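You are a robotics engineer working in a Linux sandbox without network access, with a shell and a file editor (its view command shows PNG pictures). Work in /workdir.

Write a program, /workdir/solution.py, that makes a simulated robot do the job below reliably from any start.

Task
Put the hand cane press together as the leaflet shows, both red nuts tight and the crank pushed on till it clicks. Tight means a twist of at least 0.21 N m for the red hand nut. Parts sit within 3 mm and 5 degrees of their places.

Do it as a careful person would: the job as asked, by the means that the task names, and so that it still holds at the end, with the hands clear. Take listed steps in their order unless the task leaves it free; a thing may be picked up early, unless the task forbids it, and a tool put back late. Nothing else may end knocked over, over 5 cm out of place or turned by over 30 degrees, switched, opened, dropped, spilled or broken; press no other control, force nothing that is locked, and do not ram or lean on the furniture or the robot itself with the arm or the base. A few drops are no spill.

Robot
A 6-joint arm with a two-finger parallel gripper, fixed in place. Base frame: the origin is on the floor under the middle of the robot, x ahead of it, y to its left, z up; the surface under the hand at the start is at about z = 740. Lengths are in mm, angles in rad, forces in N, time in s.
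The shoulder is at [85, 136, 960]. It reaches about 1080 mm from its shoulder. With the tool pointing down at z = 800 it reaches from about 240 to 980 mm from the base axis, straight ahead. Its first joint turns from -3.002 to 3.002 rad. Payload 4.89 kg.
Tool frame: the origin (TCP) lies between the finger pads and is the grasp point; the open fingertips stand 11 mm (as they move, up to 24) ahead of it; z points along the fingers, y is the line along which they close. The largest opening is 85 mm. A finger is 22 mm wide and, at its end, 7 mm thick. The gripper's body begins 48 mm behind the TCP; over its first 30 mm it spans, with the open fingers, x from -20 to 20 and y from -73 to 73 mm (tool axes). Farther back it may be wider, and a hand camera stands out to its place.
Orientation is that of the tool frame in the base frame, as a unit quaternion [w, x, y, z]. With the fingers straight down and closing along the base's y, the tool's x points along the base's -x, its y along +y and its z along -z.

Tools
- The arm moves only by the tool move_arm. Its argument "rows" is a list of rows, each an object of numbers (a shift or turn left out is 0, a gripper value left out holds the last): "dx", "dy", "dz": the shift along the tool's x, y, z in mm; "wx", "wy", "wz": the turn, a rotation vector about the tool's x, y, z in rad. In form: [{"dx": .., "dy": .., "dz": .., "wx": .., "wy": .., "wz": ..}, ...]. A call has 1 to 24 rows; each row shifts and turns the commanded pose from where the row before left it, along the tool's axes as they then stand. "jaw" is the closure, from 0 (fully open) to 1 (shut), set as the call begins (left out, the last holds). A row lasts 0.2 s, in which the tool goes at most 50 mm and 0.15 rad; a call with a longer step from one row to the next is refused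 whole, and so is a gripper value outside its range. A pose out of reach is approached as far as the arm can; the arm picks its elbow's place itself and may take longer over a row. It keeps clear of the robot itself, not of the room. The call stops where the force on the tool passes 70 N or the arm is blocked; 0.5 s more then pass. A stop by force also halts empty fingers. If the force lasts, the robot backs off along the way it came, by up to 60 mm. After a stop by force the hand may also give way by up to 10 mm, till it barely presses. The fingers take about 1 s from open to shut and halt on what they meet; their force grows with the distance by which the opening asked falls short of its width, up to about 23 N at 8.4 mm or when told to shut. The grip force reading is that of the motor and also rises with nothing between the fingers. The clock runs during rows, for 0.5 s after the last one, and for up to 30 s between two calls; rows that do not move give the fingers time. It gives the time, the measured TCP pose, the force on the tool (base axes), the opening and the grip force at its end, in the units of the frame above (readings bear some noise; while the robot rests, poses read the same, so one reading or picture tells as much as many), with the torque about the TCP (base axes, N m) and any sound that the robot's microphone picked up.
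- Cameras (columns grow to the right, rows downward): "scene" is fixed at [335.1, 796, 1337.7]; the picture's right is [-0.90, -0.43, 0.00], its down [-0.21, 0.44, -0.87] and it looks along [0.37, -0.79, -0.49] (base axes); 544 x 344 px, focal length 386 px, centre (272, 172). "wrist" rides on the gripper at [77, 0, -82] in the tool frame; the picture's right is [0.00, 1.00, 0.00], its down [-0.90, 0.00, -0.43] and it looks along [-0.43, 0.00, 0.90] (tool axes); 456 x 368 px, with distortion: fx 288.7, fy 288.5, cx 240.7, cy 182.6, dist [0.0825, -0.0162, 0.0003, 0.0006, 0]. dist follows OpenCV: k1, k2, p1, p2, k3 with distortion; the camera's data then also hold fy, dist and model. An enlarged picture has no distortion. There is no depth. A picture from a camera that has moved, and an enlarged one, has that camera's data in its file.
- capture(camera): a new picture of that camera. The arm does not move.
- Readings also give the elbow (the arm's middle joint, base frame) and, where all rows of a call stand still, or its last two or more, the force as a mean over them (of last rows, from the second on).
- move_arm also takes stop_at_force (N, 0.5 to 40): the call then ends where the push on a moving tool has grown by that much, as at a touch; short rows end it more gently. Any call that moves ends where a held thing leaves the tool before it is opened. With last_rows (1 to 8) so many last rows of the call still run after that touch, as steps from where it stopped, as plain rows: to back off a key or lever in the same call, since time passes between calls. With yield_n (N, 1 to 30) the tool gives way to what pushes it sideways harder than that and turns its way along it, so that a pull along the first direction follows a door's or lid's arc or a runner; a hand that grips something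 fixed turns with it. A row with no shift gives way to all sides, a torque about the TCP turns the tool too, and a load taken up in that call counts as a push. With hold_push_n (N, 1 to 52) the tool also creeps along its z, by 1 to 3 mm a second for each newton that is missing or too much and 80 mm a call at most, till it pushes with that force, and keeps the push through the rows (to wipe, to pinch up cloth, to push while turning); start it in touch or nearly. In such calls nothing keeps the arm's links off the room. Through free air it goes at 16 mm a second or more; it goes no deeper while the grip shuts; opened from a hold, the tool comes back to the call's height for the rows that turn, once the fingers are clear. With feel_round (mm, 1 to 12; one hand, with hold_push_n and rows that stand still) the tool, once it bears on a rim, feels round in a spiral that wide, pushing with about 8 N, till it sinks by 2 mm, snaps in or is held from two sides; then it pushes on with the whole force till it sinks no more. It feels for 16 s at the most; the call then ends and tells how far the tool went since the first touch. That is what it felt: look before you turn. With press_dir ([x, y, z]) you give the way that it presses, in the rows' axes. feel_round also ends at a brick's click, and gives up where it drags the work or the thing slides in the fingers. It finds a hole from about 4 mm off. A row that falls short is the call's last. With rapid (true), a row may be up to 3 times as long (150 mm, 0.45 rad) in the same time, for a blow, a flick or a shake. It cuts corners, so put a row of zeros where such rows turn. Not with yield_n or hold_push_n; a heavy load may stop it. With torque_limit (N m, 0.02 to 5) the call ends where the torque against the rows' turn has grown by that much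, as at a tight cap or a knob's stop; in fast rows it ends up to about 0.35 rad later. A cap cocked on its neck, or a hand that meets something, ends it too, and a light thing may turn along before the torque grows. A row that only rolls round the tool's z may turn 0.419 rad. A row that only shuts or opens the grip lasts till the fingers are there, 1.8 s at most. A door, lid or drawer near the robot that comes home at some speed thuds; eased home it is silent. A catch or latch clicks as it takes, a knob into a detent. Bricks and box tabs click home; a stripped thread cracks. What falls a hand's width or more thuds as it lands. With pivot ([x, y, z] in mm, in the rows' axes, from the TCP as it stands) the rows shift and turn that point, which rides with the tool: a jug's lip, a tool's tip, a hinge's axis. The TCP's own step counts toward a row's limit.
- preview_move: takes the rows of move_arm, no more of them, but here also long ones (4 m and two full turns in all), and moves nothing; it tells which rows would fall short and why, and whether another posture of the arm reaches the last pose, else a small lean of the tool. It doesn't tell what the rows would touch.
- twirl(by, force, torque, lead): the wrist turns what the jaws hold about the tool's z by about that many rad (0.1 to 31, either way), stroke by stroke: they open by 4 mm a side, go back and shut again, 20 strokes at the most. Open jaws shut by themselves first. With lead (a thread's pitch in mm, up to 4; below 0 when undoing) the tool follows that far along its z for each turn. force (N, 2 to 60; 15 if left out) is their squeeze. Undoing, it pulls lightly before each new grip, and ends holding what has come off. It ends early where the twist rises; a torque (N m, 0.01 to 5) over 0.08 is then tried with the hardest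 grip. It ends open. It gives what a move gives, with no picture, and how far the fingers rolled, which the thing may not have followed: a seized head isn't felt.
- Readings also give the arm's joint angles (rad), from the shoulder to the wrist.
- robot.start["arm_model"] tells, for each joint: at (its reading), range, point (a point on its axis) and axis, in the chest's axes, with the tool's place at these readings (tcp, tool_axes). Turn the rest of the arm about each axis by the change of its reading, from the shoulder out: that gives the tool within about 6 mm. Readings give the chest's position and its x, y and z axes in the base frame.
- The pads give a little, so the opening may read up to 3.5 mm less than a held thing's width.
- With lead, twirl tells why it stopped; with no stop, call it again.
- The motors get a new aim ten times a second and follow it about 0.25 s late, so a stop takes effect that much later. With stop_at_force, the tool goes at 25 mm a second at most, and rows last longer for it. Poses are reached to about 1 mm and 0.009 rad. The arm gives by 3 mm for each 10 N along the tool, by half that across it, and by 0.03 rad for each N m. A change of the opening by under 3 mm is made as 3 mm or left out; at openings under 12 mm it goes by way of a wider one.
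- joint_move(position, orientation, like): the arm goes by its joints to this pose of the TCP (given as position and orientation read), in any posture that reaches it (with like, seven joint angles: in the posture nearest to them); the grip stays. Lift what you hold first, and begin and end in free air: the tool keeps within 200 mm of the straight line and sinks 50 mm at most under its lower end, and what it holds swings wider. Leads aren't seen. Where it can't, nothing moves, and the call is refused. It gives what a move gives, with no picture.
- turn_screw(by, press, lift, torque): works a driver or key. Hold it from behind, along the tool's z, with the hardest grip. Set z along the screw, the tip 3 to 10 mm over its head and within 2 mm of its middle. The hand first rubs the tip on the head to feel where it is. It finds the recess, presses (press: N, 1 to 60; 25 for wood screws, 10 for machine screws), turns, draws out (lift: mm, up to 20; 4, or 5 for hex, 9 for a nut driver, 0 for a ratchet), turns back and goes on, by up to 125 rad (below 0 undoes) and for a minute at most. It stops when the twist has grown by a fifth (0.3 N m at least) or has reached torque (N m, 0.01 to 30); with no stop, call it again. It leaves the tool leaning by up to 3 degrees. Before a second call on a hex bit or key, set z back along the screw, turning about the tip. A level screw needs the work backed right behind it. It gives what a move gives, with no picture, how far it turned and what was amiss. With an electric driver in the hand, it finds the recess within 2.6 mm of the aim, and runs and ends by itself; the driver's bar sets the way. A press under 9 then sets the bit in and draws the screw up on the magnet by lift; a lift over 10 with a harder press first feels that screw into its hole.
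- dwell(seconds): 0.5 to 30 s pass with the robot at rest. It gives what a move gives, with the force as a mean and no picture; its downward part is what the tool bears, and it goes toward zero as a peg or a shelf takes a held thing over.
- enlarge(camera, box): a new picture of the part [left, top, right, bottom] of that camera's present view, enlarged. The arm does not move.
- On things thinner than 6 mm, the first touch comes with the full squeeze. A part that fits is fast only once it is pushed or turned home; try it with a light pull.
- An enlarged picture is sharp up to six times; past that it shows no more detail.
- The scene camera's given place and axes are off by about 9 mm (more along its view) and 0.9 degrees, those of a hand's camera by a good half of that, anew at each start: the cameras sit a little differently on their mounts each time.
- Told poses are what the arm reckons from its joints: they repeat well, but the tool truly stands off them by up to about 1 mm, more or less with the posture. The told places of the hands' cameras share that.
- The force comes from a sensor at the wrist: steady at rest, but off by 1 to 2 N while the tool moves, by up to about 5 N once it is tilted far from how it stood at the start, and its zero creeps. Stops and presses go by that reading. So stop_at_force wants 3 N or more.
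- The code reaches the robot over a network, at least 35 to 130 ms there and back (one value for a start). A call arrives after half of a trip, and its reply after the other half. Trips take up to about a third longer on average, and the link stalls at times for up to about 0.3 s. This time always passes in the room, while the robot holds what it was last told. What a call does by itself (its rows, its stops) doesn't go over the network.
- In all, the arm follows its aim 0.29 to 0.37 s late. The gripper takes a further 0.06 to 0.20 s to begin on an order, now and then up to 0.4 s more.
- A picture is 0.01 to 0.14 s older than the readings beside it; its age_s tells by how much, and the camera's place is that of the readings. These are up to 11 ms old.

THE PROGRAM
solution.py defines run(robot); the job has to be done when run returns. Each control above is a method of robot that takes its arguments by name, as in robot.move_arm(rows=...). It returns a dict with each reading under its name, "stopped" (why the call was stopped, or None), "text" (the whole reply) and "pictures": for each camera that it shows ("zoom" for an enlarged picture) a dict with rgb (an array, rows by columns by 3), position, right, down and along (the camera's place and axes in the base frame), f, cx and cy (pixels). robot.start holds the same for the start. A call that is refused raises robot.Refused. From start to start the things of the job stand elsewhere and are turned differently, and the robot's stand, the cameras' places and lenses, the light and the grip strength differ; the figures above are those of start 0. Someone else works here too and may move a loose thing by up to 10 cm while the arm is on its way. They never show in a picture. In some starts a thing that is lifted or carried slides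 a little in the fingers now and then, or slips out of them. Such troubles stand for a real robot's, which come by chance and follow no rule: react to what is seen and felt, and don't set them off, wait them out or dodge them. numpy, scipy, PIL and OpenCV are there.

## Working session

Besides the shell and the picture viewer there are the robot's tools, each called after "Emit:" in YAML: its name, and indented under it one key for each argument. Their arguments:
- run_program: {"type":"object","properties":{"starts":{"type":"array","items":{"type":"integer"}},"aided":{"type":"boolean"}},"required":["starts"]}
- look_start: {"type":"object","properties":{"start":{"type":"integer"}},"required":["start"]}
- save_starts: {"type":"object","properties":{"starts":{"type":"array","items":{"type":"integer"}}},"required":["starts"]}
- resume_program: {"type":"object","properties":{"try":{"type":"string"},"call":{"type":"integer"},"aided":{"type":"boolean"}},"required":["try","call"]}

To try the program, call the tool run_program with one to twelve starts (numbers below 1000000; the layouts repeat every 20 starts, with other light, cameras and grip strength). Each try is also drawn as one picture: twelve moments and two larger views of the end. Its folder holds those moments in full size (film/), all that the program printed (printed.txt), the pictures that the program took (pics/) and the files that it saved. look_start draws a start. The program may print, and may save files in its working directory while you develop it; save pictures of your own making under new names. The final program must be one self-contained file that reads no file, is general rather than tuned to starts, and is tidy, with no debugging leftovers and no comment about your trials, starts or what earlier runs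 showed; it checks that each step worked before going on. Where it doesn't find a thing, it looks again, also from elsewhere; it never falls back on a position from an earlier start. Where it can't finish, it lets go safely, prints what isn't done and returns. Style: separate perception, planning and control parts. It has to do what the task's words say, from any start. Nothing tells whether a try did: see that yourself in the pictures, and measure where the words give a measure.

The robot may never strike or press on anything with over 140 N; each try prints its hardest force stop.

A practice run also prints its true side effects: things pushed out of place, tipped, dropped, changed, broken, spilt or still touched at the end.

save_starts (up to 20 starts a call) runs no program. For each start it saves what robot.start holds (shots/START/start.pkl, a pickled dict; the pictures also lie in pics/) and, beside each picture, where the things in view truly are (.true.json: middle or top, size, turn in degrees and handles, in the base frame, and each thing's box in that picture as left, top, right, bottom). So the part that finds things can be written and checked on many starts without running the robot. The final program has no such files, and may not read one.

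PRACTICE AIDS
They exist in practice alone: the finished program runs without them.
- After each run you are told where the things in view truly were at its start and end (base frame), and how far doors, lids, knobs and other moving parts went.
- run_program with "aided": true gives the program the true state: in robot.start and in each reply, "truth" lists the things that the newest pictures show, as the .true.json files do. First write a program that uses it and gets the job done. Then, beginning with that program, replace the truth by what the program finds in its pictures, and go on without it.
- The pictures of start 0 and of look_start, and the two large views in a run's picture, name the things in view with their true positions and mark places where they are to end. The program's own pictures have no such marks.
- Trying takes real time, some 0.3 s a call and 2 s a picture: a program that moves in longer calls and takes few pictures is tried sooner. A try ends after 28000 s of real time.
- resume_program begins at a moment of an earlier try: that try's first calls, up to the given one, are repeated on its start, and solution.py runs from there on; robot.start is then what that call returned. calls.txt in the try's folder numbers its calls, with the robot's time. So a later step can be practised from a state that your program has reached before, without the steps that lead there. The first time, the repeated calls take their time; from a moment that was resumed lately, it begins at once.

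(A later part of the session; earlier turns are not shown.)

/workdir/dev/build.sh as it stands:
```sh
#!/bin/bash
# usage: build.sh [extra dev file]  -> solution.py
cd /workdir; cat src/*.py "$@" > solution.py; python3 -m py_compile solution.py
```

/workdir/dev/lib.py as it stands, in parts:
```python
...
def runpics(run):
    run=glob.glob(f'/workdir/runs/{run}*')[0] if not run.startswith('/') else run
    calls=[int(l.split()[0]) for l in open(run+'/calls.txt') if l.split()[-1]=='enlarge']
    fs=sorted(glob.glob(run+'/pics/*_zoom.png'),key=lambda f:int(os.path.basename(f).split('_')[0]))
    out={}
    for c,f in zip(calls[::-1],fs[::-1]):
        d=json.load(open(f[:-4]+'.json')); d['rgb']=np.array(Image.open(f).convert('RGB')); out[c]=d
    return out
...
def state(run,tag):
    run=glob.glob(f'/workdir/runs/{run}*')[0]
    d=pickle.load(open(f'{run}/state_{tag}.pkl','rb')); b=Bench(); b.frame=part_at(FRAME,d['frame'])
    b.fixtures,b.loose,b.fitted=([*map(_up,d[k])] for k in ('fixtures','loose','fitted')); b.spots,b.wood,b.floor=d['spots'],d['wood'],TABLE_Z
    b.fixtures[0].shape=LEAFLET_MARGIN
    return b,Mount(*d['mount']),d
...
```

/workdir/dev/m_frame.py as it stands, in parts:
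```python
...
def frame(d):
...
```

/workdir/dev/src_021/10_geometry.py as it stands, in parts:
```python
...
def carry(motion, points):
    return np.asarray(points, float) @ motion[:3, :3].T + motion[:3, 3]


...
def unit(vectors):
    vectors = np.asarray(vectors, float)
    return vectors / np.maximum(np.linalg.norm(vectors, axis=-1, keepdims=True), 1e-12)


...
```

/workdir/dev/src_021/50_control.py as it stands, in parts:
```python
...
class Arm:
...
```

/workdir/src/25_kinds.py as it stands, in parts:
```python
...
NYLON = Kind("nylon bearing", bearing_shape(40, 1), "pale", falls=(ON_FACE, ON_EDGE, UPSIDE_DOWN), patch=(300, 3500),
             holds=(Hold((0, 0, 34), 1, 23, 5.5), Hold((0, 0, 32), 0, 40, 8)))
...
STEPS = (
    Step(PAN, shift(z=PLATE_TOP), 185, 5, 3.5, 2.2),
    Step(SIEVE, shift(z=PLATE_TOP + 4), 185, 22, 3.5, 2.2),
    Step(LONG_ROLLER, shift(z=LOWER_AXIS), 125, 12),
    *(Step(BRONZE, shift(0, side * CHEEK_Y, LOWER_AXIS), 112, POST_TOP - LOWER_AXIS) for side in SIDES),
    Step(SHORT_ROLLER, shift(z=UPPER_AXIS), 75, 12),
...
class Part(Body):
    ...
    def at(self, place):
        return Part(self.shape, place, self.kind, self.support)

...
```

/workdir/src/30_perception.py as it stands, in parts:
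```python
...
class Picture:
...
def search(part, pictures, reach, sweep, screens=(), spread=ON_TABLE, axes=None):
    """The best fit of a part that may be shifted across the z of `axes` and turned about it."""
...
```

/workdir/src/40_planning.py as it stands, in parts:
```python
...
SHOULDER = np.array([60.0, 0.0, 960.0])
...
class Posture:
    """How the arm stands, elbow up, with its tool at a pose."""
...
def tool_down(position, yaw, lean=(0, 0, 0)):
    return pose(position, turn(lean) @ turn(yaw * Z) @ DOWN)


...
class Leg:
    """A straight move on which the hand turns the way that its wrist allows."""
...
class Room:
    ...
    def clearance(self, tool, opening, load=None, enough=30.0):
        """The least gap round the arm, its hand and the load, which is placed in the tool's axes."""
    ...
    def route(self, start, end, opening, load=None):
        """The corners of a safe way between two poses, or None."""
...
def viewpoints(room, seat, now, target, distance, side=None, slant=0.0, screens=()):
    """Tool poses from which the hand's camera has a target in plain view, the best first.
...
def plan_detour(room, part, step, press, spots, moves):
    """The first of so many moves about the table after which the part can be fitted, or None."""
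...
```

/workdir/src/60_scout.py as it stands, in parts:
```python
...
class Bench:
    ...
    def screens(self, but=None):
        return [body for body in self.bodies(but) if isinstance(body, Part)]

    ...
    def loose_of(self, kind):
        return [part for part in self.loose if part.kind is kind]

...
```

```bash
cd /workdir && cat src/70_fitter.py; cat dev/x_common.py dev/x_d.py dev/x_c.py dev/lib.py
```

```text
# ======================================================================================
# THE JOB.  Each part is found, taken, put in and checked, in the leaflet's order.
# ======================================================================================

ATTEMPTS = 6
IN_GRIP = (1.0, 0.6, 0.5, 0.02, 0.02, 0.005)    # a held part's spread, in the pads' axes
PRESS_SPREAD = (0.7, 0.7, 0.7, 0.001, 0.001, 0.003)
IN_PLACE = (1.5, 1.5, 1.0, 0.015, 0.015, 0.02)
ASKEW = np.radians(4.5)
TOUCH = 8.0             # N
LIGHT_TOUCH = 4.5       # N
NUT_TORQUE = 0.33       # N m; aimed at
NUT_TIGHT = 0.25        # N m; enough, with a margin over the 0.21 that the task asks for
THREAD_PITCH = 1.0
END_PLAY = 1.5          # pushing the crank on shifts its roller at least this far


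class Fitter:
    def __init__(self, robot):
        self.pilot = Pilot(robot)
        self.scout = Scout(self.pilot)
        self.arm, self.eyes, self.bench = self.pilot.arm, self.pilot.eyes, self.pilot.bench
        self.load = None        # the part in the hand as last seen, placed in the tool's axes
        self.taken = None       # the same as it was when the fingers shut
        self.grasp = None
        self.origin = None      # where it was taken from
        self.doubts = []

    def complete(self, step):
        """Does a step of the leaflet, starting afresh when something goes wrong."""
        for attempt in range(ATTEMPTS):
            try:
                self.empty_hand()
                return self.fit(step if attempt < 2 else replace(step, within=Step.within))
            except (Trouble, self.arm.robot.Refused) as trouble:
                log("TROUBLE", trouble)
                if attempt == ATTEMPTS - 1:
                    raise

    def fit(self, step):
        log("==", step.kind.name)
        part, grasp, goal = self.prepare(step)
        self.pick(part, grasp)
        self.insert(step, goal)
        part = part_at(step.kind, self.bench.frame.pose @ step.goal if step.kind is CRANK else goal)
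        if step.kind is CRANK:
            self.fasten_crank(part)
        elif step.kind is NUT:
            self.tighten_nut(goal)
        else:
            self.let_go()
            self.pilot.rise(max(60, step.clear - 20))
        self.inspect(part, step.within)

    # ---- taking parts and putting them down

    def prepare(self, step):
        """The part for a step, lying so that it can be fitted, with its grasp and its goal."""
        bench = self.bench

        def plan_for(part):
            return plan_fitting(bench.room(but=part), part, step, bench.frame.pose)

        for _ in range(ATTEMPTS):
            if not bench.loose_of(step.kind):
                self.scout.hunt(self.arm.tool[:3, 3])
            parts = bench.loose_of(step.kind)
            if not parts:
                raise Trouble(f"the {step.kind.name} is nowhere to be seen")
            plans = [(plan[0].cost, part) for part in parts if (plan := plan_for(part))]
            part = min(plans, key=lambda plan: plan[0])[1] if plans else parts[0]
            if self.scout.check_on(part.middle):
                if plan := plan_for(part):
                    return part, *plan
                self.restage(part, step)
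        raise Trouble(f"the {step.kind.name} can't be brought to hand")

    def restage(self, part, step):
        """Puts a part where the hand can take it the way that its step needs."""
        bench = self.bench
        plans = (plan_detour(bench.room(but=part), part, step, bench.frame.pose, bench.spots, moves) for moves in (1, 2, 3))
        plan = next(filter(None, plans), None)
        if plan is None:
            raise Trouble(f"the hand can't take the {part.kind.name}")
        grasp, place = plan
        log("detour to", place[:3, 3])
        if self.scout.check_on(place[:3, 3]):
            self.pick(part, grasp)
            self.put_down(place)

    def pick(self, part, grasp):
        arm, bench = self.arm, self.bench
        opening = opening_for(bench.room(but=part), part, grasp, 0.0)
        if opening is None:
            raise Trouble(f"there is no room for the hand at the {part.kind.name}")
        log("grasp", grasp.hold, round(grasp.cost, 2), opening)
        above = backed_off(grasp.tool_at(part.pose), APPROACH)
        if not bench.room().allows([shift(z=up) @ above for up in (0, 30, 60, 90)], FULL_OPENING, margin=5):
            arm.set_opening(opening)
        self.pilot.travel(above)
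        seen = locate(part, [self.eyes.close_up(surroundings(part, 15))], bench.screens(but=part), ON_TABLE, None, 8, 0.1)
        log("seen", seen.support, six_of(inverse(part.pose) @ seen.pose))
        if seen.support < 0.4:
            bench.loose.remove(part)
            raise Trouble(f"the {part.kind.name} isn't where it was")
        part.pose = seen.pose
        self.close_on(part, grasp, opening)
        bench.loose.remove(part)
        self.grasp, self.origin = grasp, part.pose @ spin(Y, grasp.hold.rock)
        self.load = self.taken = part.at(inverse(arm.tool) @ self.origin)
        way = grasp.way_out(part.pose)
        arm.go(pose(way * lift_for(bench.room(), part, way)) @ arm.tool, pace=10)
        log("lifted", arm.force, arm.reply["moment"])
        self.check_load(self.eyes.close_up(surroundings(self.held(), 15)))

    def close_on(self, part, grasp, opening):
        arm, tool = self.arm, grasp.tool_at(part.pose)
        arm.set_opening(opening)
        arm.go(backed_off(tool, APPROACH - 12))
        touched = arm.feel(tool, TOUCH, (0, 5))
        if gap(arm.tool, tool)[0] > (2.5 if touched else 4.0):
            log("touch on the way down", six_of(inverse(tool) @ arm.tool))
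            arm.go(backed_off(tool, APPROACH), pace=10)
            raise Trouble(f"the fingers met something at the {part.kind.name}")
        arm.set_opening(0)
        log("gripped", arm.opening, six_of(inverse(tool) @ arm.tool), arm.force, arm.reply["grasp_force"])
        if not arm.holds(grasp.hold.width):
            arm.set_opening(opening)
            arm.go(backed_off(tool, APPROACH), pace=10)
            raise Trouble(f"the fingers didn't shut on the {part.kind.name}")

    def held(self):
        return self.load.at(self.arm.tool @ self.load.pose)

    def check_load(self, picture):
        """Measures how the part sits in the fingers."""
        expected = self.taken.at(picture.tool @ self.taken.pose)
        pads = picture.tool @ shift(z=tip_reach(self.arm.opening) - 6) @ spin(X, np.pi / 2)
        seen = locate(expected, [picture], self.bench.screens(), IN_GRIP, pads, 9, 0.0 if expected.kind.pivots else 0.2)
        log("load", seen.support, six_of(about(inverse(pads @ spin(X, -np.pi / 2)), seen.pose @ inverse(expected.pose))))
        if seen.support < 0.35:
            raise Trouble(f"the {self.load.kind.name} isn't in the hand as it should be")
        self.load = seen.at(inverse(picture.tool) @ seen.pose)

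    def let_go(self, spare=RELEASE):
        part, self.load = self.held(), None
        self.arm.set_opening(self.grasp.hold.width + spare)
        return part

    def put_down(self, place):
        """Sets the load down firmly, which also rights it if it has turned in the fingers."""
        arm, way = self.arm, turn(self.grasp.hold.rock * place[:3, 1]) @ Z
        tool = place @ inverse(self.taken.pose)
        lift = lift_for(self.bench.room(), self.load.at(place), way)
        self.pilot.travel(pose(way * lift) @ tool, self.load)
        arm.settle(pose(way * (lift - 4)) @ tool, way, 0.8)
        arm.feel(pose(way * -10) @ tool, 1.5 * TOUCH, (0, 20))
        log("down", six_of(inverse(place) @ self.held().pose))
        self.bench.loose.append(self.let_go().at(place @ spin(Y, -self.grasp.hold.rock)))
        arm.go(backed_off(arm.tool, APPROACH), pace=10)

    def empty_hand(self):
        """Puts back what the hand still holds, or looks for what it has lost."""
        if self.load:
            self.arm.rest()
            if self.arm.holds(self.grasp.hold.width):
                self.put_down(self.origin)
            else:
                log("LOST", self.load.kind.name, self.arm.tool[:3, 3])
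                lost, self.load = self.held(), None
                self.scout.hunt(lost.middle)

    # ---- putting parts in

    def sight_in(self, goal):
        """Measures the load and the press in one picture; gives the goal as the arm sees it here."""
        bench, round_load = self.bench, surroundings(self.held(), 25)
        picture = self.eyes.close_up(np.vstack([round_load, round_load - 30 * Z]))
        if share_unhidden(self.held(), picture, bench.screens()) > 0.85:
            self.check_load(picture)
        screens = [*bench.screens(but=bench.frame), self.held()]
        frame = align(bench.frame, [picture], screens, PRESS_SPREAD, pose(self.held().middle), 1.5)
        log("press", frame.support, six_of(inverse(bench.frame.pose) @ frame.pose))
        return frame.pose @ inverse(bench.frame.pose) @ goal

    def insert(self, step, goal):
        """Slides the load along its guides till it bears on its seat."""
        arm, way = self.arm, way_of(step, self.bench.frame.pose)

        def tool_for(distance):
            return pose(way * distance) @ place @ inverse(self.load.pose)

        def left():
            return (self.held().pose[:3, 3] - place[:3, 3]) @ way

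        place, touch = goal, LIGHT_TOUCH if step.kind.pivots else TOUCH
        self.pilot.travel(tool_for(step.clear), self.load)
        for attempt in range(1 if step.kind.pivots else 3):
            place = self.sight_in(goal)
            if not can_fit(self.bench.room(), step, place, way, replace(self.grasp, grip=inverse(self.load.pose)), -1.5):
                raise Trouble(f"the {step.kind.name} has slid too far in the fingers")
            arm.settle(tool_for(step.clear), way, 1.0)
            if step.clear - step.entry > 30 and not arm.feel(tool_for(step.entry + 12), touch):
                place = self.sight_in(goal)
            if left() < step.entry + 31:
                arm.settle(tool_for(step.entry + 5), way)
                log("settled", six_of(inverse(place) @ self.held().pose), arm.force)
                arm.feel(tool_for(-12), touch, (16, 18))
                log("in", six_of(inverse(place) @ self.held().pose), arm.force, arm.reply["moment"])
                if attempt and left() > step.short:
                    arm.feel_round(-way)
                    arm.feel(pose(-way * (left() + 7)) @ arm.tool, 2 * TOUCH, (0, 12))
                    log("felt in", six_of(inverse(place) @ self.held().pose), arm.force)
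                if left() < step.short:
                    return
            arm.go(pose(way * (step.clear - left())) @ arm.tool, pace=8)
        raise Trouble(f"the {step.kind.name} doesn't go in")

    def inspect(self, part, within):
        """Checks by eye, from above and aslant, that a part sits in its place; if not, it is loose again."""
        bench, outline, side = self.bench, surroundings(part, 15), open_side(part, self.bench.frame.pose)
        self.arm.set_opening(FULL_OPENING)
        pictures = [self.eyes.close_up(outline)]
        for further_round in (0.0, 1.0, -1.0):
            pictures += self.pilot.views([(outline, 250, side + further_round, 0.4)])
            seen = locate(part, pictures, bench.screens(), IN_PLACE, None, 10, 0.15)
            log("placed", seen.support, [support_of(seen, [p], bench.screens()) for p in pictures], six_of(inverse(part.pose) @ seen.pose), np.linalg.norm(seen.middle - part.middle))
            if seen.support > 0.45 and part.near(seen, within, ASKEW):
                return bench.fitted.append(part)
        if seen.support > 0.35 and part.kind in (NUT, CRANK):
            self.doubts.append(f"the {part.kind.name} is fast, but seems to be off its place")
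        elif seen.support < 0.35 or not part.near(seen, within, ASKEW):
            bench.loose += [seen] if seen.support > 0.35 else []
            raise Trouble(f"the {part.kind.name} doesn't sit in its place")
        bench.fitted.append(part)

    # ---- the nuts and the crank

    def tighten_nut(self, goal):
        """Screws down the nut that sits on its stud, till the twist has been felt twice running."""
        arm = self.arm
        height = (self.let_go(14).pose[2, 3] - goal[2, 3]).clip(0, None)
        tight = 0
        for _ in range(9):
            upright = tool_down(goal[:3, 3] + (max(height, 4.5) + 10 + tip_reach(NUT.holds[0].width)) * Z,
                                lean_and_yaw(arm.tool)[1])
            arm.go(upright, pace=10)
            arm.settle(upright, Z, 0.8)
            rolled, twist = arm.twirl(NUT_TORQUE, THREAD_PITCH)
            log("twirl", rolled, twist, arm.tool[2, 3] - upright[2, 3])
            height -= rolled / (2 * np.pi) * THREAD_PITCH
            tight = tight + 1 if twist >= NUT_TIGHT else 0
            if tight == 2:
                break
        self.pilot.rise(60)
        if tight < 2:
            raise Trouble("a red hand nut doesn't get tight")

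    def fasten_crank(self, crank):
        """Lets the crank down till it hangs, pushes it on till it clicks, and sets it straight."""
        arm, bench = self.arm, self.bench
        clicked = arm.heard_click
        arm.follow(plan_swing(bench.room(), arm.tool, self.held(), crank), rest=2)
        self.let_go(10)
        bench.loose.append(crank)
        try:
            arm.go(backed_off(arm.tool, 25), pace=10)
            self.pilot.rise(30)
            log("clicked", clicked)
            if not (clicked or self.push_hub(crank) or self.push_hub(crank)):
                self.doubts.append("the crank wasn't heard to click")
            self.set_crank(crank)
        except Trouble as trouble:
            log("TROUBLE", trouble)
            self.doubts.append(f"the crank isn't checked, because {trouble}")
        bench.loose.remove(crank)

    def push_hub(self, crank):
        """Pushes on the crank's hub with the fingertips, ever harder; tells whether it clicked."""
        arm, way = self.arm, crank.pose[:3, 1]
        touch = plan_push(self.bench.room(but=crank), crank, arm.tool)
        if touch is None:
            raise Trouble("the hand can't get at the crank's hub")
        arm.set_opening(0)
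        self.pilot.travel(pose(-25 * way) @ touch)
        arm.heard_click = False
        for force in (15, 28, 40, 52):
            if force > 40:
                arm.press(way, force)
            else:
                arm.feel(pose((5 + force / 3) * way) @ touch, force, (0, 25))
            log("push", force, six_of(inverse(crank.pose) @ arm.tool @ inverse(touch) @ crank.pose), arm.force)
            if arm.heard_click:
                break
        arm.go(pose(-25 * way) @ touch, pace=10)
        return arm.heard_click

    def set_crank(self, crank):
        """Rocks the crank to plumb, and so eases its roller back to the middle of its play."""
        arm, bench = self.arm, self.bench
        room = bench.room(but=crank)
        grasp, opening = next(((grasp, opening) for grasp in grasps_of(crank)
                               if (opening := opening_for(room, crank, grasp, 3))), (None, None))
        if grasp:
            tool = grasp.tool_at(crank.pose)
            self.pilot.travel(backed_off(tool, APPROACH))
            arm.set_opening(FULL_OPENING)
            picture = self.eyes.close_up(surroundings(crank, 25))
            axes = crank.pose @ spin(X, np.pi / 2)
            seen = search(crank, [picture], 0, 0.8, bench.screens(but=crank), (0.3, 0.3, 2, 0.005, 0.005, 0.3), axes)
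            offset = six_of(inverse(crank.pose) @ seen.pose)
            drawn = offset * (0, 1, 0, 0, 0, 0) - (0, END_PLAY, 0, 0, 0, 0)
            log("crank hangs", seen.support, offset)
            self.close_on(seen, grasp, opening)
            shares = np.linspace(0, 1, 21)[1:]
            arm.follow([grasp.tool_at(crank.pose @ nudge((1 - share) * offset + share * drawn)
                                      @ spin(Y, 0.2 * np.sin(2 * np.pi * share))) for share in shares], rest=2)
            log("rocked", six_of(inverse(crank.pose) @ arm.tool @ inverse(grasp.grip)), arm.force)
            arm.set_opening(opening)
            arm.go(backed_off(tool, APPROACH), pace=10)


def run(robot):
    fitter, done = Fitter(robot), 0
    try:
        fitter.scout.survey()
        for step in STEPS:
            fitter.complete(step)
            done += 1
    except (Trouble, robot.Refused) as trouble:
        print(f"Stopped because {trouble}. Not fitted: {', '.join(step.kind.name for step in STEPS[done:])}.")
    else:
        print("The press is together, but " + "; ".join(fitter.doubts) + "." if fitter.doubts else
              "The press is together: both nuts are tight and the crank has clicked on.")
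    with suppress(Trouble, robot.Refused):
        if fitter.load:
            fitter.put_down(fitter.origin)
    with suppress(Trouble, robot.Refused):
        fitter.pilot.rise(100)


import pickle, time, os
def _fmt(w):
    if isinstance(w,(tuple,list)): return '('+' '.join(map(_fmt,w))+')'
    if isinstance(w,np.ndarray):
        if w.shape==(6,) and np.abs(w[3:]).max()<0.7 : return '['+' '.join(f'{v:.1f}' for v in w[:3])+' | '+' '.join(f'{np.degrees(v):.1f}' for v in w[3:])+']'
        return '['+' '.join(f'{v:.1f}' for v in w.ravel())+']'
    if isinstance(w,(float,np.floating)): return f'{w:.2f}'
    return str(w)
_calls=[0]; _LOG=[]
def log(*words):
    _LOG.append(f'{_calls[0]} '+' '.join(map(_fmt,words)))
    with open('log.txt','a') as f: f.write(_LOG[-1]+'\n')
class Counting:
    def __init__(s,r): s.r=r; s.start=r.start; s.Refused=r.Refused
    def __getattr__(s,k):
        f=getattr(s.r,k)
        def g(**kw):
            _calls[0]+=1; o=f(**kw)
            if o.get('stopped') and 'as much as was asked' not in o['stopped']: log('STOP',o['stopped'][:150])
            for l in o.get('text','').split('\n'):
                if 'sound' in l.lower() or 'heard' in l.lower(): log('SOUND',l)
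            return o
        return g
_ALL={k.name:k for k in (*KINDS,FRAME,LEAFLET)}
def _pk(b): return (b.kind.name,True,b.pose) if isinstance(b,Part) else ([k.name for k in KINDS if k.seat is b.shape][0],False,b.pose)
def _up(t): return part_at(_ALL[t[0]],t[2]) if t[1] else Body(_ALL[t[0]].seat,t[2])
def save(job,tag):
    b=job.bench
    pickle.dump(dict(call=_calls[0],frame=b.frame.pose,fixtures=[*map(_pk,b.fixtures)],loose=[*map(_pk,b.loose)],fitted=[*map(_pk,b.fitted)],spots=b.spots,wood=b.wood,
        mount=(job.eyes.mount.seat,job.eyes.mount.error),lens=job.eyes.lens,load=job.load and _pk(job.load)),open(f'state_{tag}.pkl','wb'))
    log('SAVED',tag)
def restore(robot,path):
    d=pickle.load(open(path,'rb')); old=Eyes.__init__
    def init(e,r,arm): e.robot,e.arm,e.lens,e.mount=r,arm,d['lens'],Mount(*d['mount'])
    Eyes.__init__=init; job=Fitter(robot); Eyes.__init__=old; b=job.bench; b.frame=part_at(FRAME,d['frame'])
    b.fixtures,b.loose,b.fitted=([*map(_up,d[k])] for k in ('fixtures','loose','fitted')); b.spots,b.wood,b.floor=d['spots'],d['wood'],TABLE_Z
    for p in b.loose: p.support=0.7
    b.fixtures[0].shape=LEAFLET_MARGIN
    job.load=d['load'] and _up(d['load']); _calls[0]=d['call']; return job
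_run=run; _complete=Fitter.complete
def _c(self,step):
    save(self,len(self.bench.fitted)); t=time.process_time(); _complete(self,step); log('cpu',round(time.process_time()-t))
Fitter.complete=_c
def run(robot): _run(Counting(robot))
def go_on(robot,path):
    job=restore(Counting(robot),path)
    for step in STEPS[len(job.bench.fitted):]: job.complete(step)
    job.pilot.rise(100)


def drop_test(robot, path, order, seed, stand=True):
    job = restore(Counting(robot), path); b = job.bench; arm = job.arm; rng = np.random.default_rng(seed)
    for tag in order:
        step = STEPS[tag]
        try:
            log('== drop', step.kind.name)
            if not b.loose_of(step.kind): continue
            parts = b.loose_of(step.kind); part = parts[rng.integers(len(parts))]
            if not job.scout.check_on(part.middle): continue
            plan = plan_fitting(b.room(but=part), part, step, b.frame.pose)
            if not plan: continue
            job.pick(part, plan[0])
            up = rng.uniform(60, 190); to = unit((b.frame.middle - arm.tool[:3, 3]) * (1, 1, 0))
            arm.go(raised(arm.tool, arm.tool[2, 3] + up))
            w = job.grasp.hold.width + 3.5
            side = rng.uniform(0, 12)
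            arm.follow([pose(to * side * k + Z * 4 * k) @ arm.tool for k in range(1, 5)], jaw=float(1 - w / 85))
            log('dropped from', job.held().middle)
            arm.set_opening(0); job.empty_hand()
            for n in range(4):
                if b.lacking(step.kind): log('NOT FOUND'); break
                part = b.loose_of(step.kind)[-1]
                log('lies', part.middle, part.pose[2], part.support)
                save(job, f'd{_calls[0]}')
                if plan_fitting(b.room(but=part), part, step, b.frame.pose) or not stand: break
                job.restage(part, step)
                job.scout.check_on(b.loose[-1].middle)
        except Trouble as t:
            log('TROUBLE', t); job.empty_hand()
    for p in b.loose: log('end', p.kind.name, p.middle, p.pose[2])
    job.pilot.rise(100)
def run(robot):
    job = restore(Counting(robot), '/workdir/runs/022_start127/state_d159.pkl'); b = job.bench; arm = job.arm
    part=b.loose_of(BRONZE)[-1]; room=b.room(but=part)
    g,place=plan_detour(room,part,STEPS[3],b.frame.pose,b.spots,1)
    t=g.tool_at(part.pose)
    print(arm.reply['text'][:900])
    print(robot.preview_move(rows=[row_between(arm.tool,t)])['text'][:900])
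    arm.go(backed_off(t,48)); print(arm.reply['text'][:700]); print(six_of(inverse(t)@arm.tool), Posture(arm.tool).roll)
    arm.feel(t,8,(0,5)); print(arm.reply['text'][:900]); print(six_of(inverse(t)@arm.tool), Posture(arm.tool).roll)
    arm.go(backed_off(t,60)); print(arm.reply['text'][:900])
    arm.go(shift(z=100)@arm.tool); print(arm.reply['text'][:900])
    print([(j['range']) for j in robot.start['arm_model']['joints']] if 'arm_model' in robot.start else robot.start.keys())
import glob,pickle,json,sys,time,os
from PIL import Image, ImageDraw
for _f in sorted(glob.glob('/workdir/src/*.py')): exec(compile(open(_f).read(),_f,'exec'))
np.set_printoptions(precision=2,suppress=True,linewidth=170)
def truth(s):
    out=[]
    for c in ('scene','wrist'):
        for t in json.load(open(f'/workdir/shots/{s%20}/pics/000_{c}.true.json'))['things']:
            if 'stand' not in t['name'] and 'leaflet' not in t['name'] and 'cradle' not in t['name'] and not any(o['name']==t['name'] and o['centre']==t['centre'] for o in out): out.append(t)
    return out
def draw(pic,bodies,screens=(),scale=1.0,label=''):
    im=cv2.resize(pic.rgb.astype(np.uint8),None,fx=scale,fy=scale,interpolation=cv2.INTER_CUBIC)
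    for b in bodies:
        m=match(b,pic,[s for s in screens if s is not b])
        if not len(m.points): continue
        for u,ok in zip((pic.project(m.points)+0.5)*scale-0.5,m.borne_out()):
            a,c=int(round(u[0])),int(round(u[1])); im[c:c+1+(scale>1.4),a:a+1+(scale>1.4)]=(0,255,255) if ok else (255,0,255)
    im=np.ascontiguousarray(im[::-1,::-1]); cv2.putText(im,label,(3,12),0,0.45,(255,255,0),1); return im
def sheet(ims,out='/workdir/v/a.png',n=4):
    ims=list(ims); h=max(i.shape[0] for i in ims); w=max(i.shape[1] for i in ims); n=min(n,len(ims))
    M=np.zeros((h*((len(ims)+n-1)//n),w*n,3),np.uint8)
    for k,i in enumerate(ims): M[k//n*h:k//n*h+i.shape[0],k%n*w:k%n*w+i.shape[1]]=i
    Image.fromarray(M).save(out)
def survey(s):
    f=sorted(glob.glob(f'/workdir/runs/*_start{s}/survey.pkl'))[-1]; d=pickle.load(open(f,'rb'))
    m=Mount(*d['mount']); pics=[Picture(r,m,85) for r in d['raw']]
    return part_at(FRAME,d['frame']),m,pics,d
LF={0:(1089,49,-92),18:(436,-62,90),2:(1162,10,-94),8:(1095,-59,-82),11:(296,317,136),14:(1121,71,-87),15:(1152,39,-89)}
def leaflet(s): x,y,a=LF[s]; return part_at(LEAFLET,shift(x,y,740)@spin(Z,np.radians(a+90))@shift(-96.5))
KINDS=list(dict.fromkeys(st.kind for st in STEPS))
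def runpics(run):
    run=glob.glob(f'/workdir/runs/{run}*')[0] if not run.startswith('/') else run
    calls=[int(l.split()[0]) for l in open(run+'/calls.txt') if l.split()[-1]=='enlarge']
    fs=sorted(glob.glob(run+'/pics/*_zoom.png'),key=lambda f:int(os.path.basename(f).split('_')[0]))
    out={}
    for c,f in zip(calls[::-1],fs[::-1]):
        d=json.load(open(f[:-4]+'.json')); d['rgb']=np.array(Image.open(f).convert('RGB')); out[c]=d
    return out
_ALL={k.name:k for k in (*KINDS,FRAME,LEAFLET)}
def _up(t): return part_at(_ALL[t[0]],t[2]) if t[1] else Body(_ALL[t[0]].seat,t[2])
def state(run,tag):
    run=glob.glob(f'/workdir/runs/{run}*')[0]
    d=pickle.load(open(f'{run}/state_{tag}.pkl','rb')); b=Bench(); b.frame=part_at(FRAME,d['frame'])
    b.fixtures,b.loose,b.fitted=([*map(_up,d[k])] for k in ('fixtures','loose','fitted')); b.spots,b.wood,b.floor=d['spots'],d['wood'],TABLE_Z
    b.fixtures[0].shape=LEAFLET_MARGIN
    return b,Mount(*d['mount']),d
def f6(s): return '['+' '.join(f'{v:.1f}' for v in s[:3])+' | '+' '.join(f'{np.degrees(v):.1f}' for v in s[3:])+']'
def plan_view(b,label='',extra=()):
    im=np.full((420,420,3),255,np.uint8); f=lambda p:np.int32(np.c_[210-np.atleast_2d(p)[:,1]*0.3,400-np.atleast_2d(p)[:,0]*0.3])
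    for x in [*b.bodies(),*extra]:
        c={'green':(0,140,0),'red':(220,0,0),'bronze':(220,130,0),'pale':(90,90,200)}[x.kind.colour] if isinstance(x,Part) else (160,130,90)
        cv2.polylines(im,[cv2.convexHull(f(carry(x.pose,x.shape.corners)))],True,c,1)
    for p in b.spots: cv2.circle(im,tuple(f(p)[0].tolist()),0,(0,0,0))
    t=np.linspace(-1.4,1.4); cv2.polylines(im,[f(np.c_[60+921*np.cos(t),921*np.sin(t)])],False,(255,0,0)); cv2.putText(im,str(label),(5,15),0,0.5,(0,0,0)); return im
```

```bash
cd /workdir && cat runs/023_start127/printed.txt | cut -c1-600 | head -80; tail -40 runs/022_start127/log.txt | cut -c1-220
```

```text
4.28 times; it has an f, cx and cy of its own
every row is in reach
clock: 364.4
position: [480.0, 88.6, 898.0]
orientation: [-0.03, 0.918, 0.067, 0.389]
contact_force: [-1.5, -1.7, -1.1]
moment: [0.2, -0.24, 0.16]
gripper_width: 85.1
grasp_force: 0.2
joint angles: [-0.304, 0.14, 0.0, 2.782, 3.67, 1.251, 2.819]
elbow: [118.0, -11.1, 1380.9]
out of reach, approached as far as the arm can: row 1 (row 1: the arm would meet the robot's body; short by 4.0 mm and 0.0 rad)
joints allow a turn about the tool's z of: [0.0, -5.76]
chest position: [-0.0, 0.1, 960.2]
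chest axes: [[1.0, 0.0, 0.0], [0.0, 1.0, 0.0], [0.0, 0.0, 1.0]]
[ 6.51032737e+01 -3.84283854e-01 -1.23399607e+02 -3.42356336e-03
 -1.00355097e-03  6.87638144e-03] 2.8187476154008486
clock: 370.2
position: [515.7, 94.6, 785.8]
orientation: [-0.032, 0.918, 0.069, 0.389]
contact_force: [-2.7, -4.2, -1.2]
moment: [0.3, -0.29, 0.3]
gripper_width: 85.6
grasp_force: 0.1
joint angles: [-0.243, 0.785, 0.0, 2.651, 4.198, 1.288, 2.864]
elbow: [353.8, -64.9, 1260.2]
joints allow a turn about the tool's z of: [0.175, -5.76]
chest position: [-0.1, 0.1, 960.2]
chest axes: [[1.0, 0.0, 0.0001], [0.0, 1.0, 0.0], [-0.0001, 0.0, 1.0]]
stopped in row 7: the force on the tool changed by as much as was asked; the commanded pose now lies on the row's line, as far along as the tool got
[ 9.53843751e+00 -7.85889715e-01 -1.94201966e+01  1.80689943e-03
 -8.41134038e-04  4.76194982e-03] 2.861853763077316
clock: 372.2
position: [481.2, 88.0, 807.9]
orientation: [-0.031, 0.918, 0.068, 0.389]
contact_force: [-1.7, -1.5, -2.1]
mean force: [-1.67, -1.57, -1.94]
moment: [0.2, -0.37, 0.1]
gripper_width: 85.1
grasp_force: 0.1
joint angles: [-0.309, 0.738, 0.0, 2.77, 4.253, 1.244, 2.813]
elbow: [334.8, -79.9, 1274.1]
joints allow a turn about the tool's z of: [0.175, -5.76]
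chest position: [-0.0, 0.1, 960.2]
chest axes: [[1.0, 0.0, 0.0], [0.0, 1.0, 0.0], [0.0, 0.0, 1.0]]
clock: 373.8
position: [481.2, 87.9, 867.1]
orientation: [-0.032, 0.918, 0.069, 0.389]
contact_force: [-1.2, -2.1, -1.7]
moment: [0.25, -0.31, 0.17]
gripper_width: 85.1
grasp_force: 0.1
joint angles: [-0.309, 0.347, 0.0, 2.793, 3.885, 1.244, 2.813]
elbow: [200.1, -37.2, 1360.0]
out of reach, approached as far as the arm can: row 4 (row 4: the arm would meet the robot's body; short by 5.0 mm and 0.0 rad)
joints allow a turn about the tool's z of: [0.175, -5.76]
chest position: [-0.0, 0.1, 960.2]
chest axes: [[1.0, 0.0, -0.0001], [0.0, 1.0, 0.0], [0.0001, 0.0, 1.0]]
Traceback (most recent call last):
  File "solution.py", line 2038, in run
    print([(j['range']) for j in robot.start['arm_model']['joints']] if 'arm_model' in robot.start else robot.start.keys())
                                 ~~~~~~~~~~~~~~~~~~~~~~~~^^^^^^^^^^
KeyError: 'joints'
601 LOST feed guard [736.8 -324.9 975.0]
604 hunt (feed guard red hand nut)
612 fits ((guar 0.95) (guar 0.17))
612 lead pale 990 [740.5 -353.9 770.0] feed guard [0.0 0.0 1.0 746.5]
615 hunt (red hand nut)
618 hunt (red hand nut)
620 hunt (red hand nut)
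622 hunt (red hand nut)
624 hunt (red hand nut)
626 hunt (red hand nut)
628 hunt (red hand nut)
630 hunt (red hand nut)
632 hunt (red hand nut)
634 hunt (red hand nut)
636 hunt (red hand nut)
638 hunt (red hand nut)
640 hunt (red hand nut)
642 hunt (red hand nut)
644 hunt (red hand nut)
646 hunt (red hand nut)
649 hunt (red hand nut)
651 hunt (red hand nut)
653 hunt (red hand nut)
655 hunt (red hand nut)
657 hunt (red hand nut)
659 hunt (red hand nut)
661 hunt (red hand nut)
663 hunt (red hand nut)
663 lies [742.0 -343.5 789.4] [0.0 0.0 1.0 746.5] 0.95
663 SAVED d663
663 end long-shaft roller [491.2 215.7 779.6] [-0.0 -0.0 1.0 779.6]
663 end hand crank [732.8 -210.7 752.4] [-0.0 0.0 1.0 752.4]
663 end bronze bearing [533.3 -149.9 764.4] [0.0 -0.0 1.0 739.4]
663 end bronze bearing [553.2 99.0 751.1] [-0.0 1.0 -0.0 751.1]
663 end nylon bearing [464.2 -141.5 760.7] [0.0 0.0 1.0 740.7]
663 end nylon bearing [710.3 252.0 760.8] [-1.0 -0.0 0.0 760.8]
663 end red hand nut [424.2 28.5 749.9] [-0.0 -0.0 -1.0 760.0]
663 end top bridge [584.0 -299.6 751.6] [0.0 -0.0 1.0 739.6]
663 end short-shaft roller [561.2 262.5 779.6] [-0.0 0.0 1.0 779.6]
663 end feed guard [742.0 -343.5 789.4] [0.0 0.0 1.0 746.5]
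```

```bash
cd /workdir && cat > dev/x_e.py <<'E'
def run(robot):
    arm=Arm(robot); rng=np.random.default_rng(1); out=[]
    print(robot.start['arm_model'])
    while len(out)<700:
        r=rng.uniform(300,650) if rng.random()<0.8 else rng.uniform(650,1000); a=rng.uniform(-0.9,0.9)
        b=rng.uniform(0,2*np.pi); l=rng.uniform(0,1.2)
        t=tool_down((r*np.cos(a),r*np.sin(a),rng.uniform(750,1200)),rng.uniform(-np.pi,np.pi),(l*np.cos(b),l*np.sin(b),0))
        leg=Leg(arm.tool,t); ts=[leg.at(s) for s in np.linspace(0,1,13)[1:]]
        if not all(map(reachable,ts)): continue
        if Posture(t).stretch>330 and rng.random()<0.8: continue
        txt=robot.preview_move(rows=[*map(row_between,[arm.tool,*ts],ts)])['text']
        out.append((ts,txt))
    pickle.dump(out,open('reach.pkl','wb'))
E
dev/build.sh dev/x_common.py dev/x_e.py
```

```text
(no output)
```

Emit:
run_program:
  starts: [0]
  aided: true

```text
start 0: the program ran to its end; ended at 40 s after 700 calls; force stops 0; side effects: none; picture: runs/024_start0/film.png
truly, at the start (base frame, mm): juice pan middle [879.0, 195.0, 753.0], turned -59.0 degrees; juice sieve middle [908.0, 368.0, 758.0], turned -42.0 degrees; long-shaft roller middle [641.0, 319.0, 780.0], turned 172.0 degrees; short-shaft roller middle [726.0, 319.0, 780.0], turned 172.0 degrees; bronze bearing middle [809.0, -340.0, 765.0], turned 25.0 degrees; nylon bearing middle [644.0, -9.0, 760.0], turned 1.0 degrees; bronze bearing middle [612.0, -110.0, 765.0], turned -92.0 degrees; nylon bearing middle [653.0, -394.0, 760.0], turned 71.0 degrees; top bridge middle [658.0, -303.0, 752.0], turned 180.0 degrees; feed guard middle [1018.0, -278.0, 789.0], turned -126.0 degrees; red hand nut middle [627.0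, 176.0, 750.0], turned -70.0 degrees; red hand nut middle [676.0, -205.0, 750.0], turned -8.0 degrees; hand crank middle [844.0, -194.0, 752.0], turned -145.0 degrees
truly, at the end (base frame, mm): juice pan middle [879.0, 195.0, 753.0], turned -59.0 degrees; juice sieve middle [908.0, 368.0, 758.0], turned -42.0 degrees; long-shaft roller middle [641.0, 319.0, 780.0], turned 172.0 degrees; short-shaft roller middle [726.0, 319.0, 780.0], turned 172.0 degrees; bronze bearing middle [809.0, -340.0, 765.0], turned 25.0 degrees; nylon bearing middle [644.0, -9.0, 760.0], turned 1.0 degrees; bronze bearing middle [612.0, -110.0, 765.0], turned -92.0 degrees; nylon bearing middle [653.0, -394.0, 760.0], turned 71.0 degrees; top bridge middle [658.0, -303.0, 752.0], turned 180.0 degrees; feed guard middle [1018.0, -278.0, 789.0], turned -126.0 degrees; red hand nut middle [627.0, 176.0, 750.0], turned -70.0 degrees; red hand nut middle [676.0, -205.0, 750.0], turned -8.0 degrees; hand crank middle [844.0, -194.0, 752.0], turned -145.0 degrees
{'at': [-0.17994, 0.09913, 0.0, 1.38893, 1.48807, 1.57097, -0.17959], 'range': [[-2.96706, 2.96706], [-1.65806, 1.95477], [0.0, 0.0], [0.03491, 2.86234], [-1.15192, 4.76475], [-2.96706, 2.96706], [-3.05433, 3.05433]], 'point': [[60.0, 0.0, 0.0], [84.7, 135.8, 0.0], [84.7, 135.8, 0.0], [102.6, -0.6, 422.9], [487.0, -70.5, 455.3], [509.7, 54.4, 455.3], [608.1, 36.5, 355.3]], 'axis': [[0.0, 0.0, 1.0], [0.1789, 0.9839, 0.0], [0.0, 0.0, 0.0], [0.1789, 0.9839, 0.0], [-0.1789, -0.9839, 0.0], [-0.9839, 0.1789, 0.0001], [-0.0002, -0.0002, -1.0]], 'slides': [False, False, False, False, False, False, False], 'tcp': [608.1, 36.5, 213.2], 'tool_axes': [[-1.0, 0.0002, 0.0002], [0.0002, 1.0, -0.0002], [-0.0002, -0.0002, -1.0]]}
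```

```bash
cd /workdir && cat > dev/t25.py <<'E'
exec(open('/workdir/dev/lib.py').read())
out=pickle.load(open('/workdir/runs/024_start0/reach.pkl','rb'))
def feat(t):
    p=Posture(t); left=np.cross(Z,p.ahead); sp=p.links[8]-SHOULDER
    fore=unit(p.links[8]-p.links[0]); link=unit(p.links[9]-p.links[10])
    j5=np.arctan2(np.cross(fore,-link)@left,fore@-link)
    return np.array([p.stretch,sp@p.ahead,sp[2],t[2,:3][2],t[:3,2]@p.ahead,t[:3,2]@left,j5,p.roll,np.hypot(*(t[:3,3]-SHOULDER)[:2]),t[2,3]])
bad=[(ts,x) for ts,x in out if 'every row is in reach' not in x]
print(len(bad))
for ts,x in bad[:45]:
    m=re.search(r'row (\d+): ([^;]*)',x); k=int(m[1])-1
    print(k,feat(ts[k]),m[2][:50])
ok=np.array([feat(t) for ts,x in out if 'every row is in reach' in x for t in ts])
print(ok.min(0),ok.max(0)); print(np.sort(ok[:,0])[:40])
E
python3 dev/t25.py
```

```text
24
11 [139.79 139.58   7.7   -0.57   0.72  -0.4   -2.48   0.61 376.93 908.08] the arm would meet the robot's body
11 [138.9  131.54  44.63  -0.98   0.09   0.18  -1.4   -2.02 307.89 776.22] the arm would meet the robot's body
10 [ 314.04  144.78  278.67   -0.61    0.78   -0.14   -1.09   -0.51  407.59 1168.49] the arm would meet the robot's body
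11 [ 212.81  187.43 -100.77   -0.53    0.17    0.83   -2.26    1.46  465.74  760.91] the arm would meet the robot's body
8 [ 239.15  149.    187.06   -0.64    0.6    -0.49   -1.27   -0.71  366.98 1061.69] the arm would meet the robot's body
8 [ 322.93  194.16  258.05   -0.7     0.15   -0.69   -0.55   -0.51  330.77 1068.86] the arm would meet the robot's body
11 [169.11 137.61 -98.3   -0.57   0.55   0.61  -2.95   2.54 443.74 793.85] the arm would meet the robot's body
11 [145.63 145.5    6.25  -0.86   0.33   0.39  -1.95   0.23 392.78 794.74] the arm would meet the robot's body
11 [ 528.48  433.92  301.66   -0.47    0.02   -0.88   -0.34   -2.32  543.59 1151.4 ] the arm would meet the robot's body
11 [ 188.45  158.21 -102.38   -0.61    0.38   -0.7    -2.64   -0.63  336.01  763.35] the arm would meet the robot's body
11 [ 206.16  154.22 -136.82   -0.47    0.39   -0.79   -2.89    1.55  330.19  773.77] the arm would meet the robot's body
11 [134.02 132.93 -17.    -0.61  -0.12   0.78  -1.59  -2.9  380.48 774.98] the arm would meet the robot's body
10 [ 320.35  203.67  247.28   -0.72    0.01   -0.69   -0.39    0.85  307.23 1033.74] the arm would meet the robot's body
11 [143.12 134.49  48.95  -0.59  -0.63   0.5   -0.46   2.11 260.28 793.32] the arm would meet the robot's body
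11 [160.93 151.54  54.17  -0.53  -0.65   0.55  -0.35  -0.16 273.07 808.29] the arm would meet the robot's body
11 [ 223.26  188.18 -120.15   -0.49    0.53   -0.69   -2.84    2.1   385.77  795.53] the arm would meet the robot's body
11 [ 188.4   155.21 -106.79   -0.44    0.89   -0.11    3.06   -2.85  428.65  835.94] the arm would meet the robot's body
9 [ 337.47  146.45  304.04   -0.72    0.4    -0.57   -0.62   -0.25  330.82 1138.85] the arm would meet the robot's body
11 [219.8  144.93 165.26  -0.72  -0.57   0.39   0.07  -1.82 243.93 888.14] the arm would meet the robot's body
11 [ 733.31  685.7   259.93   -0.43    0.28   -0.86   -0.69    1.1   840.22 1170.64] the arm would meet the robot's body
10 [270.35 262.68  63.94  -0.5   -0.21  -0.84  -0.71   0.6  311.25 864.32] the arm would meet the robot's body
11 [211.73 155.52 143.67  -0.44  -0.78   0.45   0.34   1.6  242.82 909.63] the arm would meet the robot's body
11 [ 253.1   220.08 -125.01   -0.44    0.64    0.63   -2.87   -1.54  517.99  810.21] the arm would meet the robot's body
11 [177.39 150.47 -93.94  -0.66   0.55   0.51  -2.8   -1.65 443.6  771.47] the arm would meet the robot's body
[ 153.76  130.1  -200.7    -1.     -0.88   -0.9    -2.96   -2.95  241.38  750.04] [ 810.55  810.22  485.89   -0.36    0.93    0.89    3.1     2.95  947.39 1199.07]
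[153.76 154.54 154.83 155.89 156.45 156.8  156.95 157.07 157.2  158.32 160.61 162.51 164.94 165.32 166.12 166.88 167.15 167.48 167.61 167.65 168.87 172.09 172.1  172.1
 172.24 172.45 172.84 173.16 173.47 173.97 174.75 175.67 176.25 176.74 177.27 177.48 177.76 178.76 178.86 178.91]
```

```bash
cd /workdir && cat > dev/t25.py <<'E'
exec(open('/workdir/dev/lib.py').read())
out=pickle.load(open('/workdir/runs/024_start0/reach.pkl','rb'))
def seg(P,a,b):
    t=np.clip((P-a)@(b-a)/((b-a)@(b-a)),0,1); return np.linalg.norm(P-a-t[:,None]*(b-a),axis=1).min()
def feat(t):
    p=Posture(t); left=np.cross(Z,p.ahead); sp=p.links[8]-SHOULDER
    cam=carry(t,[(85,0,-95)]); hand=carry(t,[(0,0,z) for z in (-200,-150,-100,-50)]+[(0,60,-50),(0,-60,-50)])
    wr=p.links[8:]; fa=(p.links[0],p.links[8]); ua=(p.upper_arm[0],p.upper_arm[23]); col=(SHOULDER*(0,0,0),np.array([0,0,900.]))
    return np.array([p.stretch,seg(cam,*fa),seg(hand,*fa),seg(cam,*ua),seg(hand,*ua),seg(wr,*ua),seg(wr,*col),wr[:,2].min(),wr[:,0].min(),p.links[0,2],t[:3,2]@left,t[2,2]])
bad=[(ts,x) for ts,x in out if 'every row is in reach' not in x]
ok=np.array([feat(t) for ts,x in out if 'every row is in reach' in x for t in ts])
print('stretch camFore handFore camUp handUp wrUp wrCol wrZ wrX elbowZ side down')
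np.set_printoptions(precision=1,formatter={'float':lambda v:f'{v:5.0f}' if abs(v)>1.5 else f'{v:5.2f}'})
for ts,x in bad[:45]:
    m=re.search(r'row (\d+): ([^;]*)',x); k=int(m[1])-1
    print(feat(ts[k]),re.search(r'short by ([\d.]+)',x)[1])
print(ok.min(0)); print(np.percentile(ok,0.3,axis=0)); print(np.percentile(ok,1,axis=0))
E
python3 dev/t25.py
```

```text
stretch camFore handFore camUp handUp wrUp wrCol wrZ wrX elbowZ side down
[  140   198   149   285   198   129   205   968   180  1360 -0.40 -0.57] 7.0
[  139   226   178   304   233   128   218  1005   191  1384  0.18 -0.98] 9.0
[  314   160   168   349   385   277   393  1239   120  1310 -0.14 -0.61] 4.0
[  213   313   192   292   254   195   216   859   126  1223  0.83 -0.53] 9.0
[  239   108   156   305   325   218   318  1147    98  1339 -0.49 -0.64] 23.0
[  323    81   139   321   331   284   402  1218   143  1347 -0.69 -0.70] 12.0
[  169   287   168   241   169   134   181   862   145  1183  0.61 -0.57] 24.0
[  146   246   185   245   235   134   202   966   157  1358  0.39 -0.86] 10.0
[  528   161    95   567   489   387   608  1262   401  1381 -0.88 -0.47] 10.0
[  188    77   126   281   210   174   218   858   218  1198 -0.70 -0.61] 10.0
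[  206   189   100   323   192   164   211   823   149  1140 -0.79 -0.47] 23.0
[  134   317   196   346   229   123   184   923   151  1326  0.78 -0.61] 27.0
[  320   175   127   273   334   282   399  1207   141  1354 -0.69 -0.72] 15.0
[  143   320   188   245   162   132   217   936   174  1384  0.50 -0.59] 6.0
[  161   242   189   101   176   148   216   937   120  1384  0.55 -0.53] 11.0
[  223   210   117   326   212   180   224   840    37  1195 -0.69 -0.49] 27.0
[  188   158   133   207   158   122   183   853   109  1188 -0.11 -0.44] 35.0
[  337   115   150   317   366   294   415  1264   111  1309 -0.57 -0.72] 15.0
[  220   237   185   144    89   201   292  1064   144  1345  0.39 -0.72] 16.0
[  733   160    99   540   486   392   809  1220   713  1265 -0.86 -0.43] 31.0
[  270   129   106   268   339   243   337   985   273  1376 -0.84 -0.50] 3.0
[  212   309   186   189    94   194   266  1017    71  1361  0.45 -0.44] 31.0
[  253   247   171   354   227   195   259   835   185  1206  0.63 -0.44] 17.0
[  177   239   170   324   192   155   210   866   197  1205  0.51 -0.66] 16.0
[  154    56    97   131   107   140   190   759   -44  1021 -0.90 -1.00]
[  172    94   117   200   194   159   237   913    65  1207 -0.79 -1.00]
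[  201   110   134   236   220   184   269   958   107  1269 -0.70 -1.00]
```

```bash
cd /workdir && awk '$1>=325 && $1<=352' runs/022_start127/log.txt | cut -c1-200; cat > dev/t26.py <<'E'
exec(open('/workdir/dev/lib.py').read())
b,m,d=state('022_start127','d349'); P=runpics('022_start127'); c=max(k for k in P if k<=349); print(c)
tool=Picture(P[c],m,85).tool; print(tool, Posture(tool).slack)
part=b.loose_of(NYLON)[-1]; room=b.room(but=part)
t=time.time(); plan=next(filter(None,(plan_detour(room,part,STEPS[6],b.frame.pose,b.spots,k) for k in (1,2,3))),None); print(time.time()-t,plan[1][:3,3],plan[0].hold)
room=b.room(); print(room.clearance(tool,85))
for f in (0,50,100,200):
    v=list(viewpoints(room,m.seat,tool,plan[1][:3,3],380+f,None,0,b.screens())); print(f,len(v),[bool(room.route(tool,x,85)) for x in v[:6]])
E
python3 dev/t26.py
```

```text
325 hunt (red hand nut)
327 hunt (red hand nut)
329 hunt (red hand nut)
329 lies [656.7 -207.4 760.8] [-1.0 -0.0 0.0 760.8] 0.77
329 SAVED d329
329 detour to [692.4 242.1 760.7]
331 grasp Hold(centre=(0, 0, 34), closing=1, width=23, depth=5.5, rock=0.0, roll=0.0) 0.00 45.00
334 seen 0.69 [-0.1 0.3 -0.2 | -0.1 -0.0 0.0]
338 gripped 23.10 [-0.1 0.2 -0.8 | -0.1 0.0 -0.2] [0.2 0.0 0.9] 33.70
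339 lifted [-0.3 0.3 -0.4] (-0.04 -0.04 0.00)
340 load 0.68 [-0.6 0.2 0.3 | -0.4 0.1 -0.1]
344 down [0.1 0.0 0.7 | -0.2 -0.0 0.4]
349 lies [710.7 252.5 760.8] [-1.0 0.0 0.0 760.8] 0.68
349 SAVED d349
349 detour to [709.7 252.0 740.8]
349 TROUBLE the camera can't be brought to look there
349 == drop red hand nut
351 grasp Hold(centre=(0, 0, 15), closing=0, width=31.7, depth=5, rock=0.0, roll=0.0) 0.00 53.70
349
[[  -0.87   -0.5     0.    718.1 ]
 [  -0.5     0.87   -0.    255.84]
 [   0.     -0.     -1.   1053.07]
 [   0.      0.      0.      1.  ]] 89.90381655326118
0.34630393981933594 [709.74 252.02 740.77] Hold(centre=(0, 0, 34), closing=1, width=23, depth=5.5, rock=0.0, roll=0.0)
30.0
0 0 []
50 0 []
100 0 []
200 0 []
```

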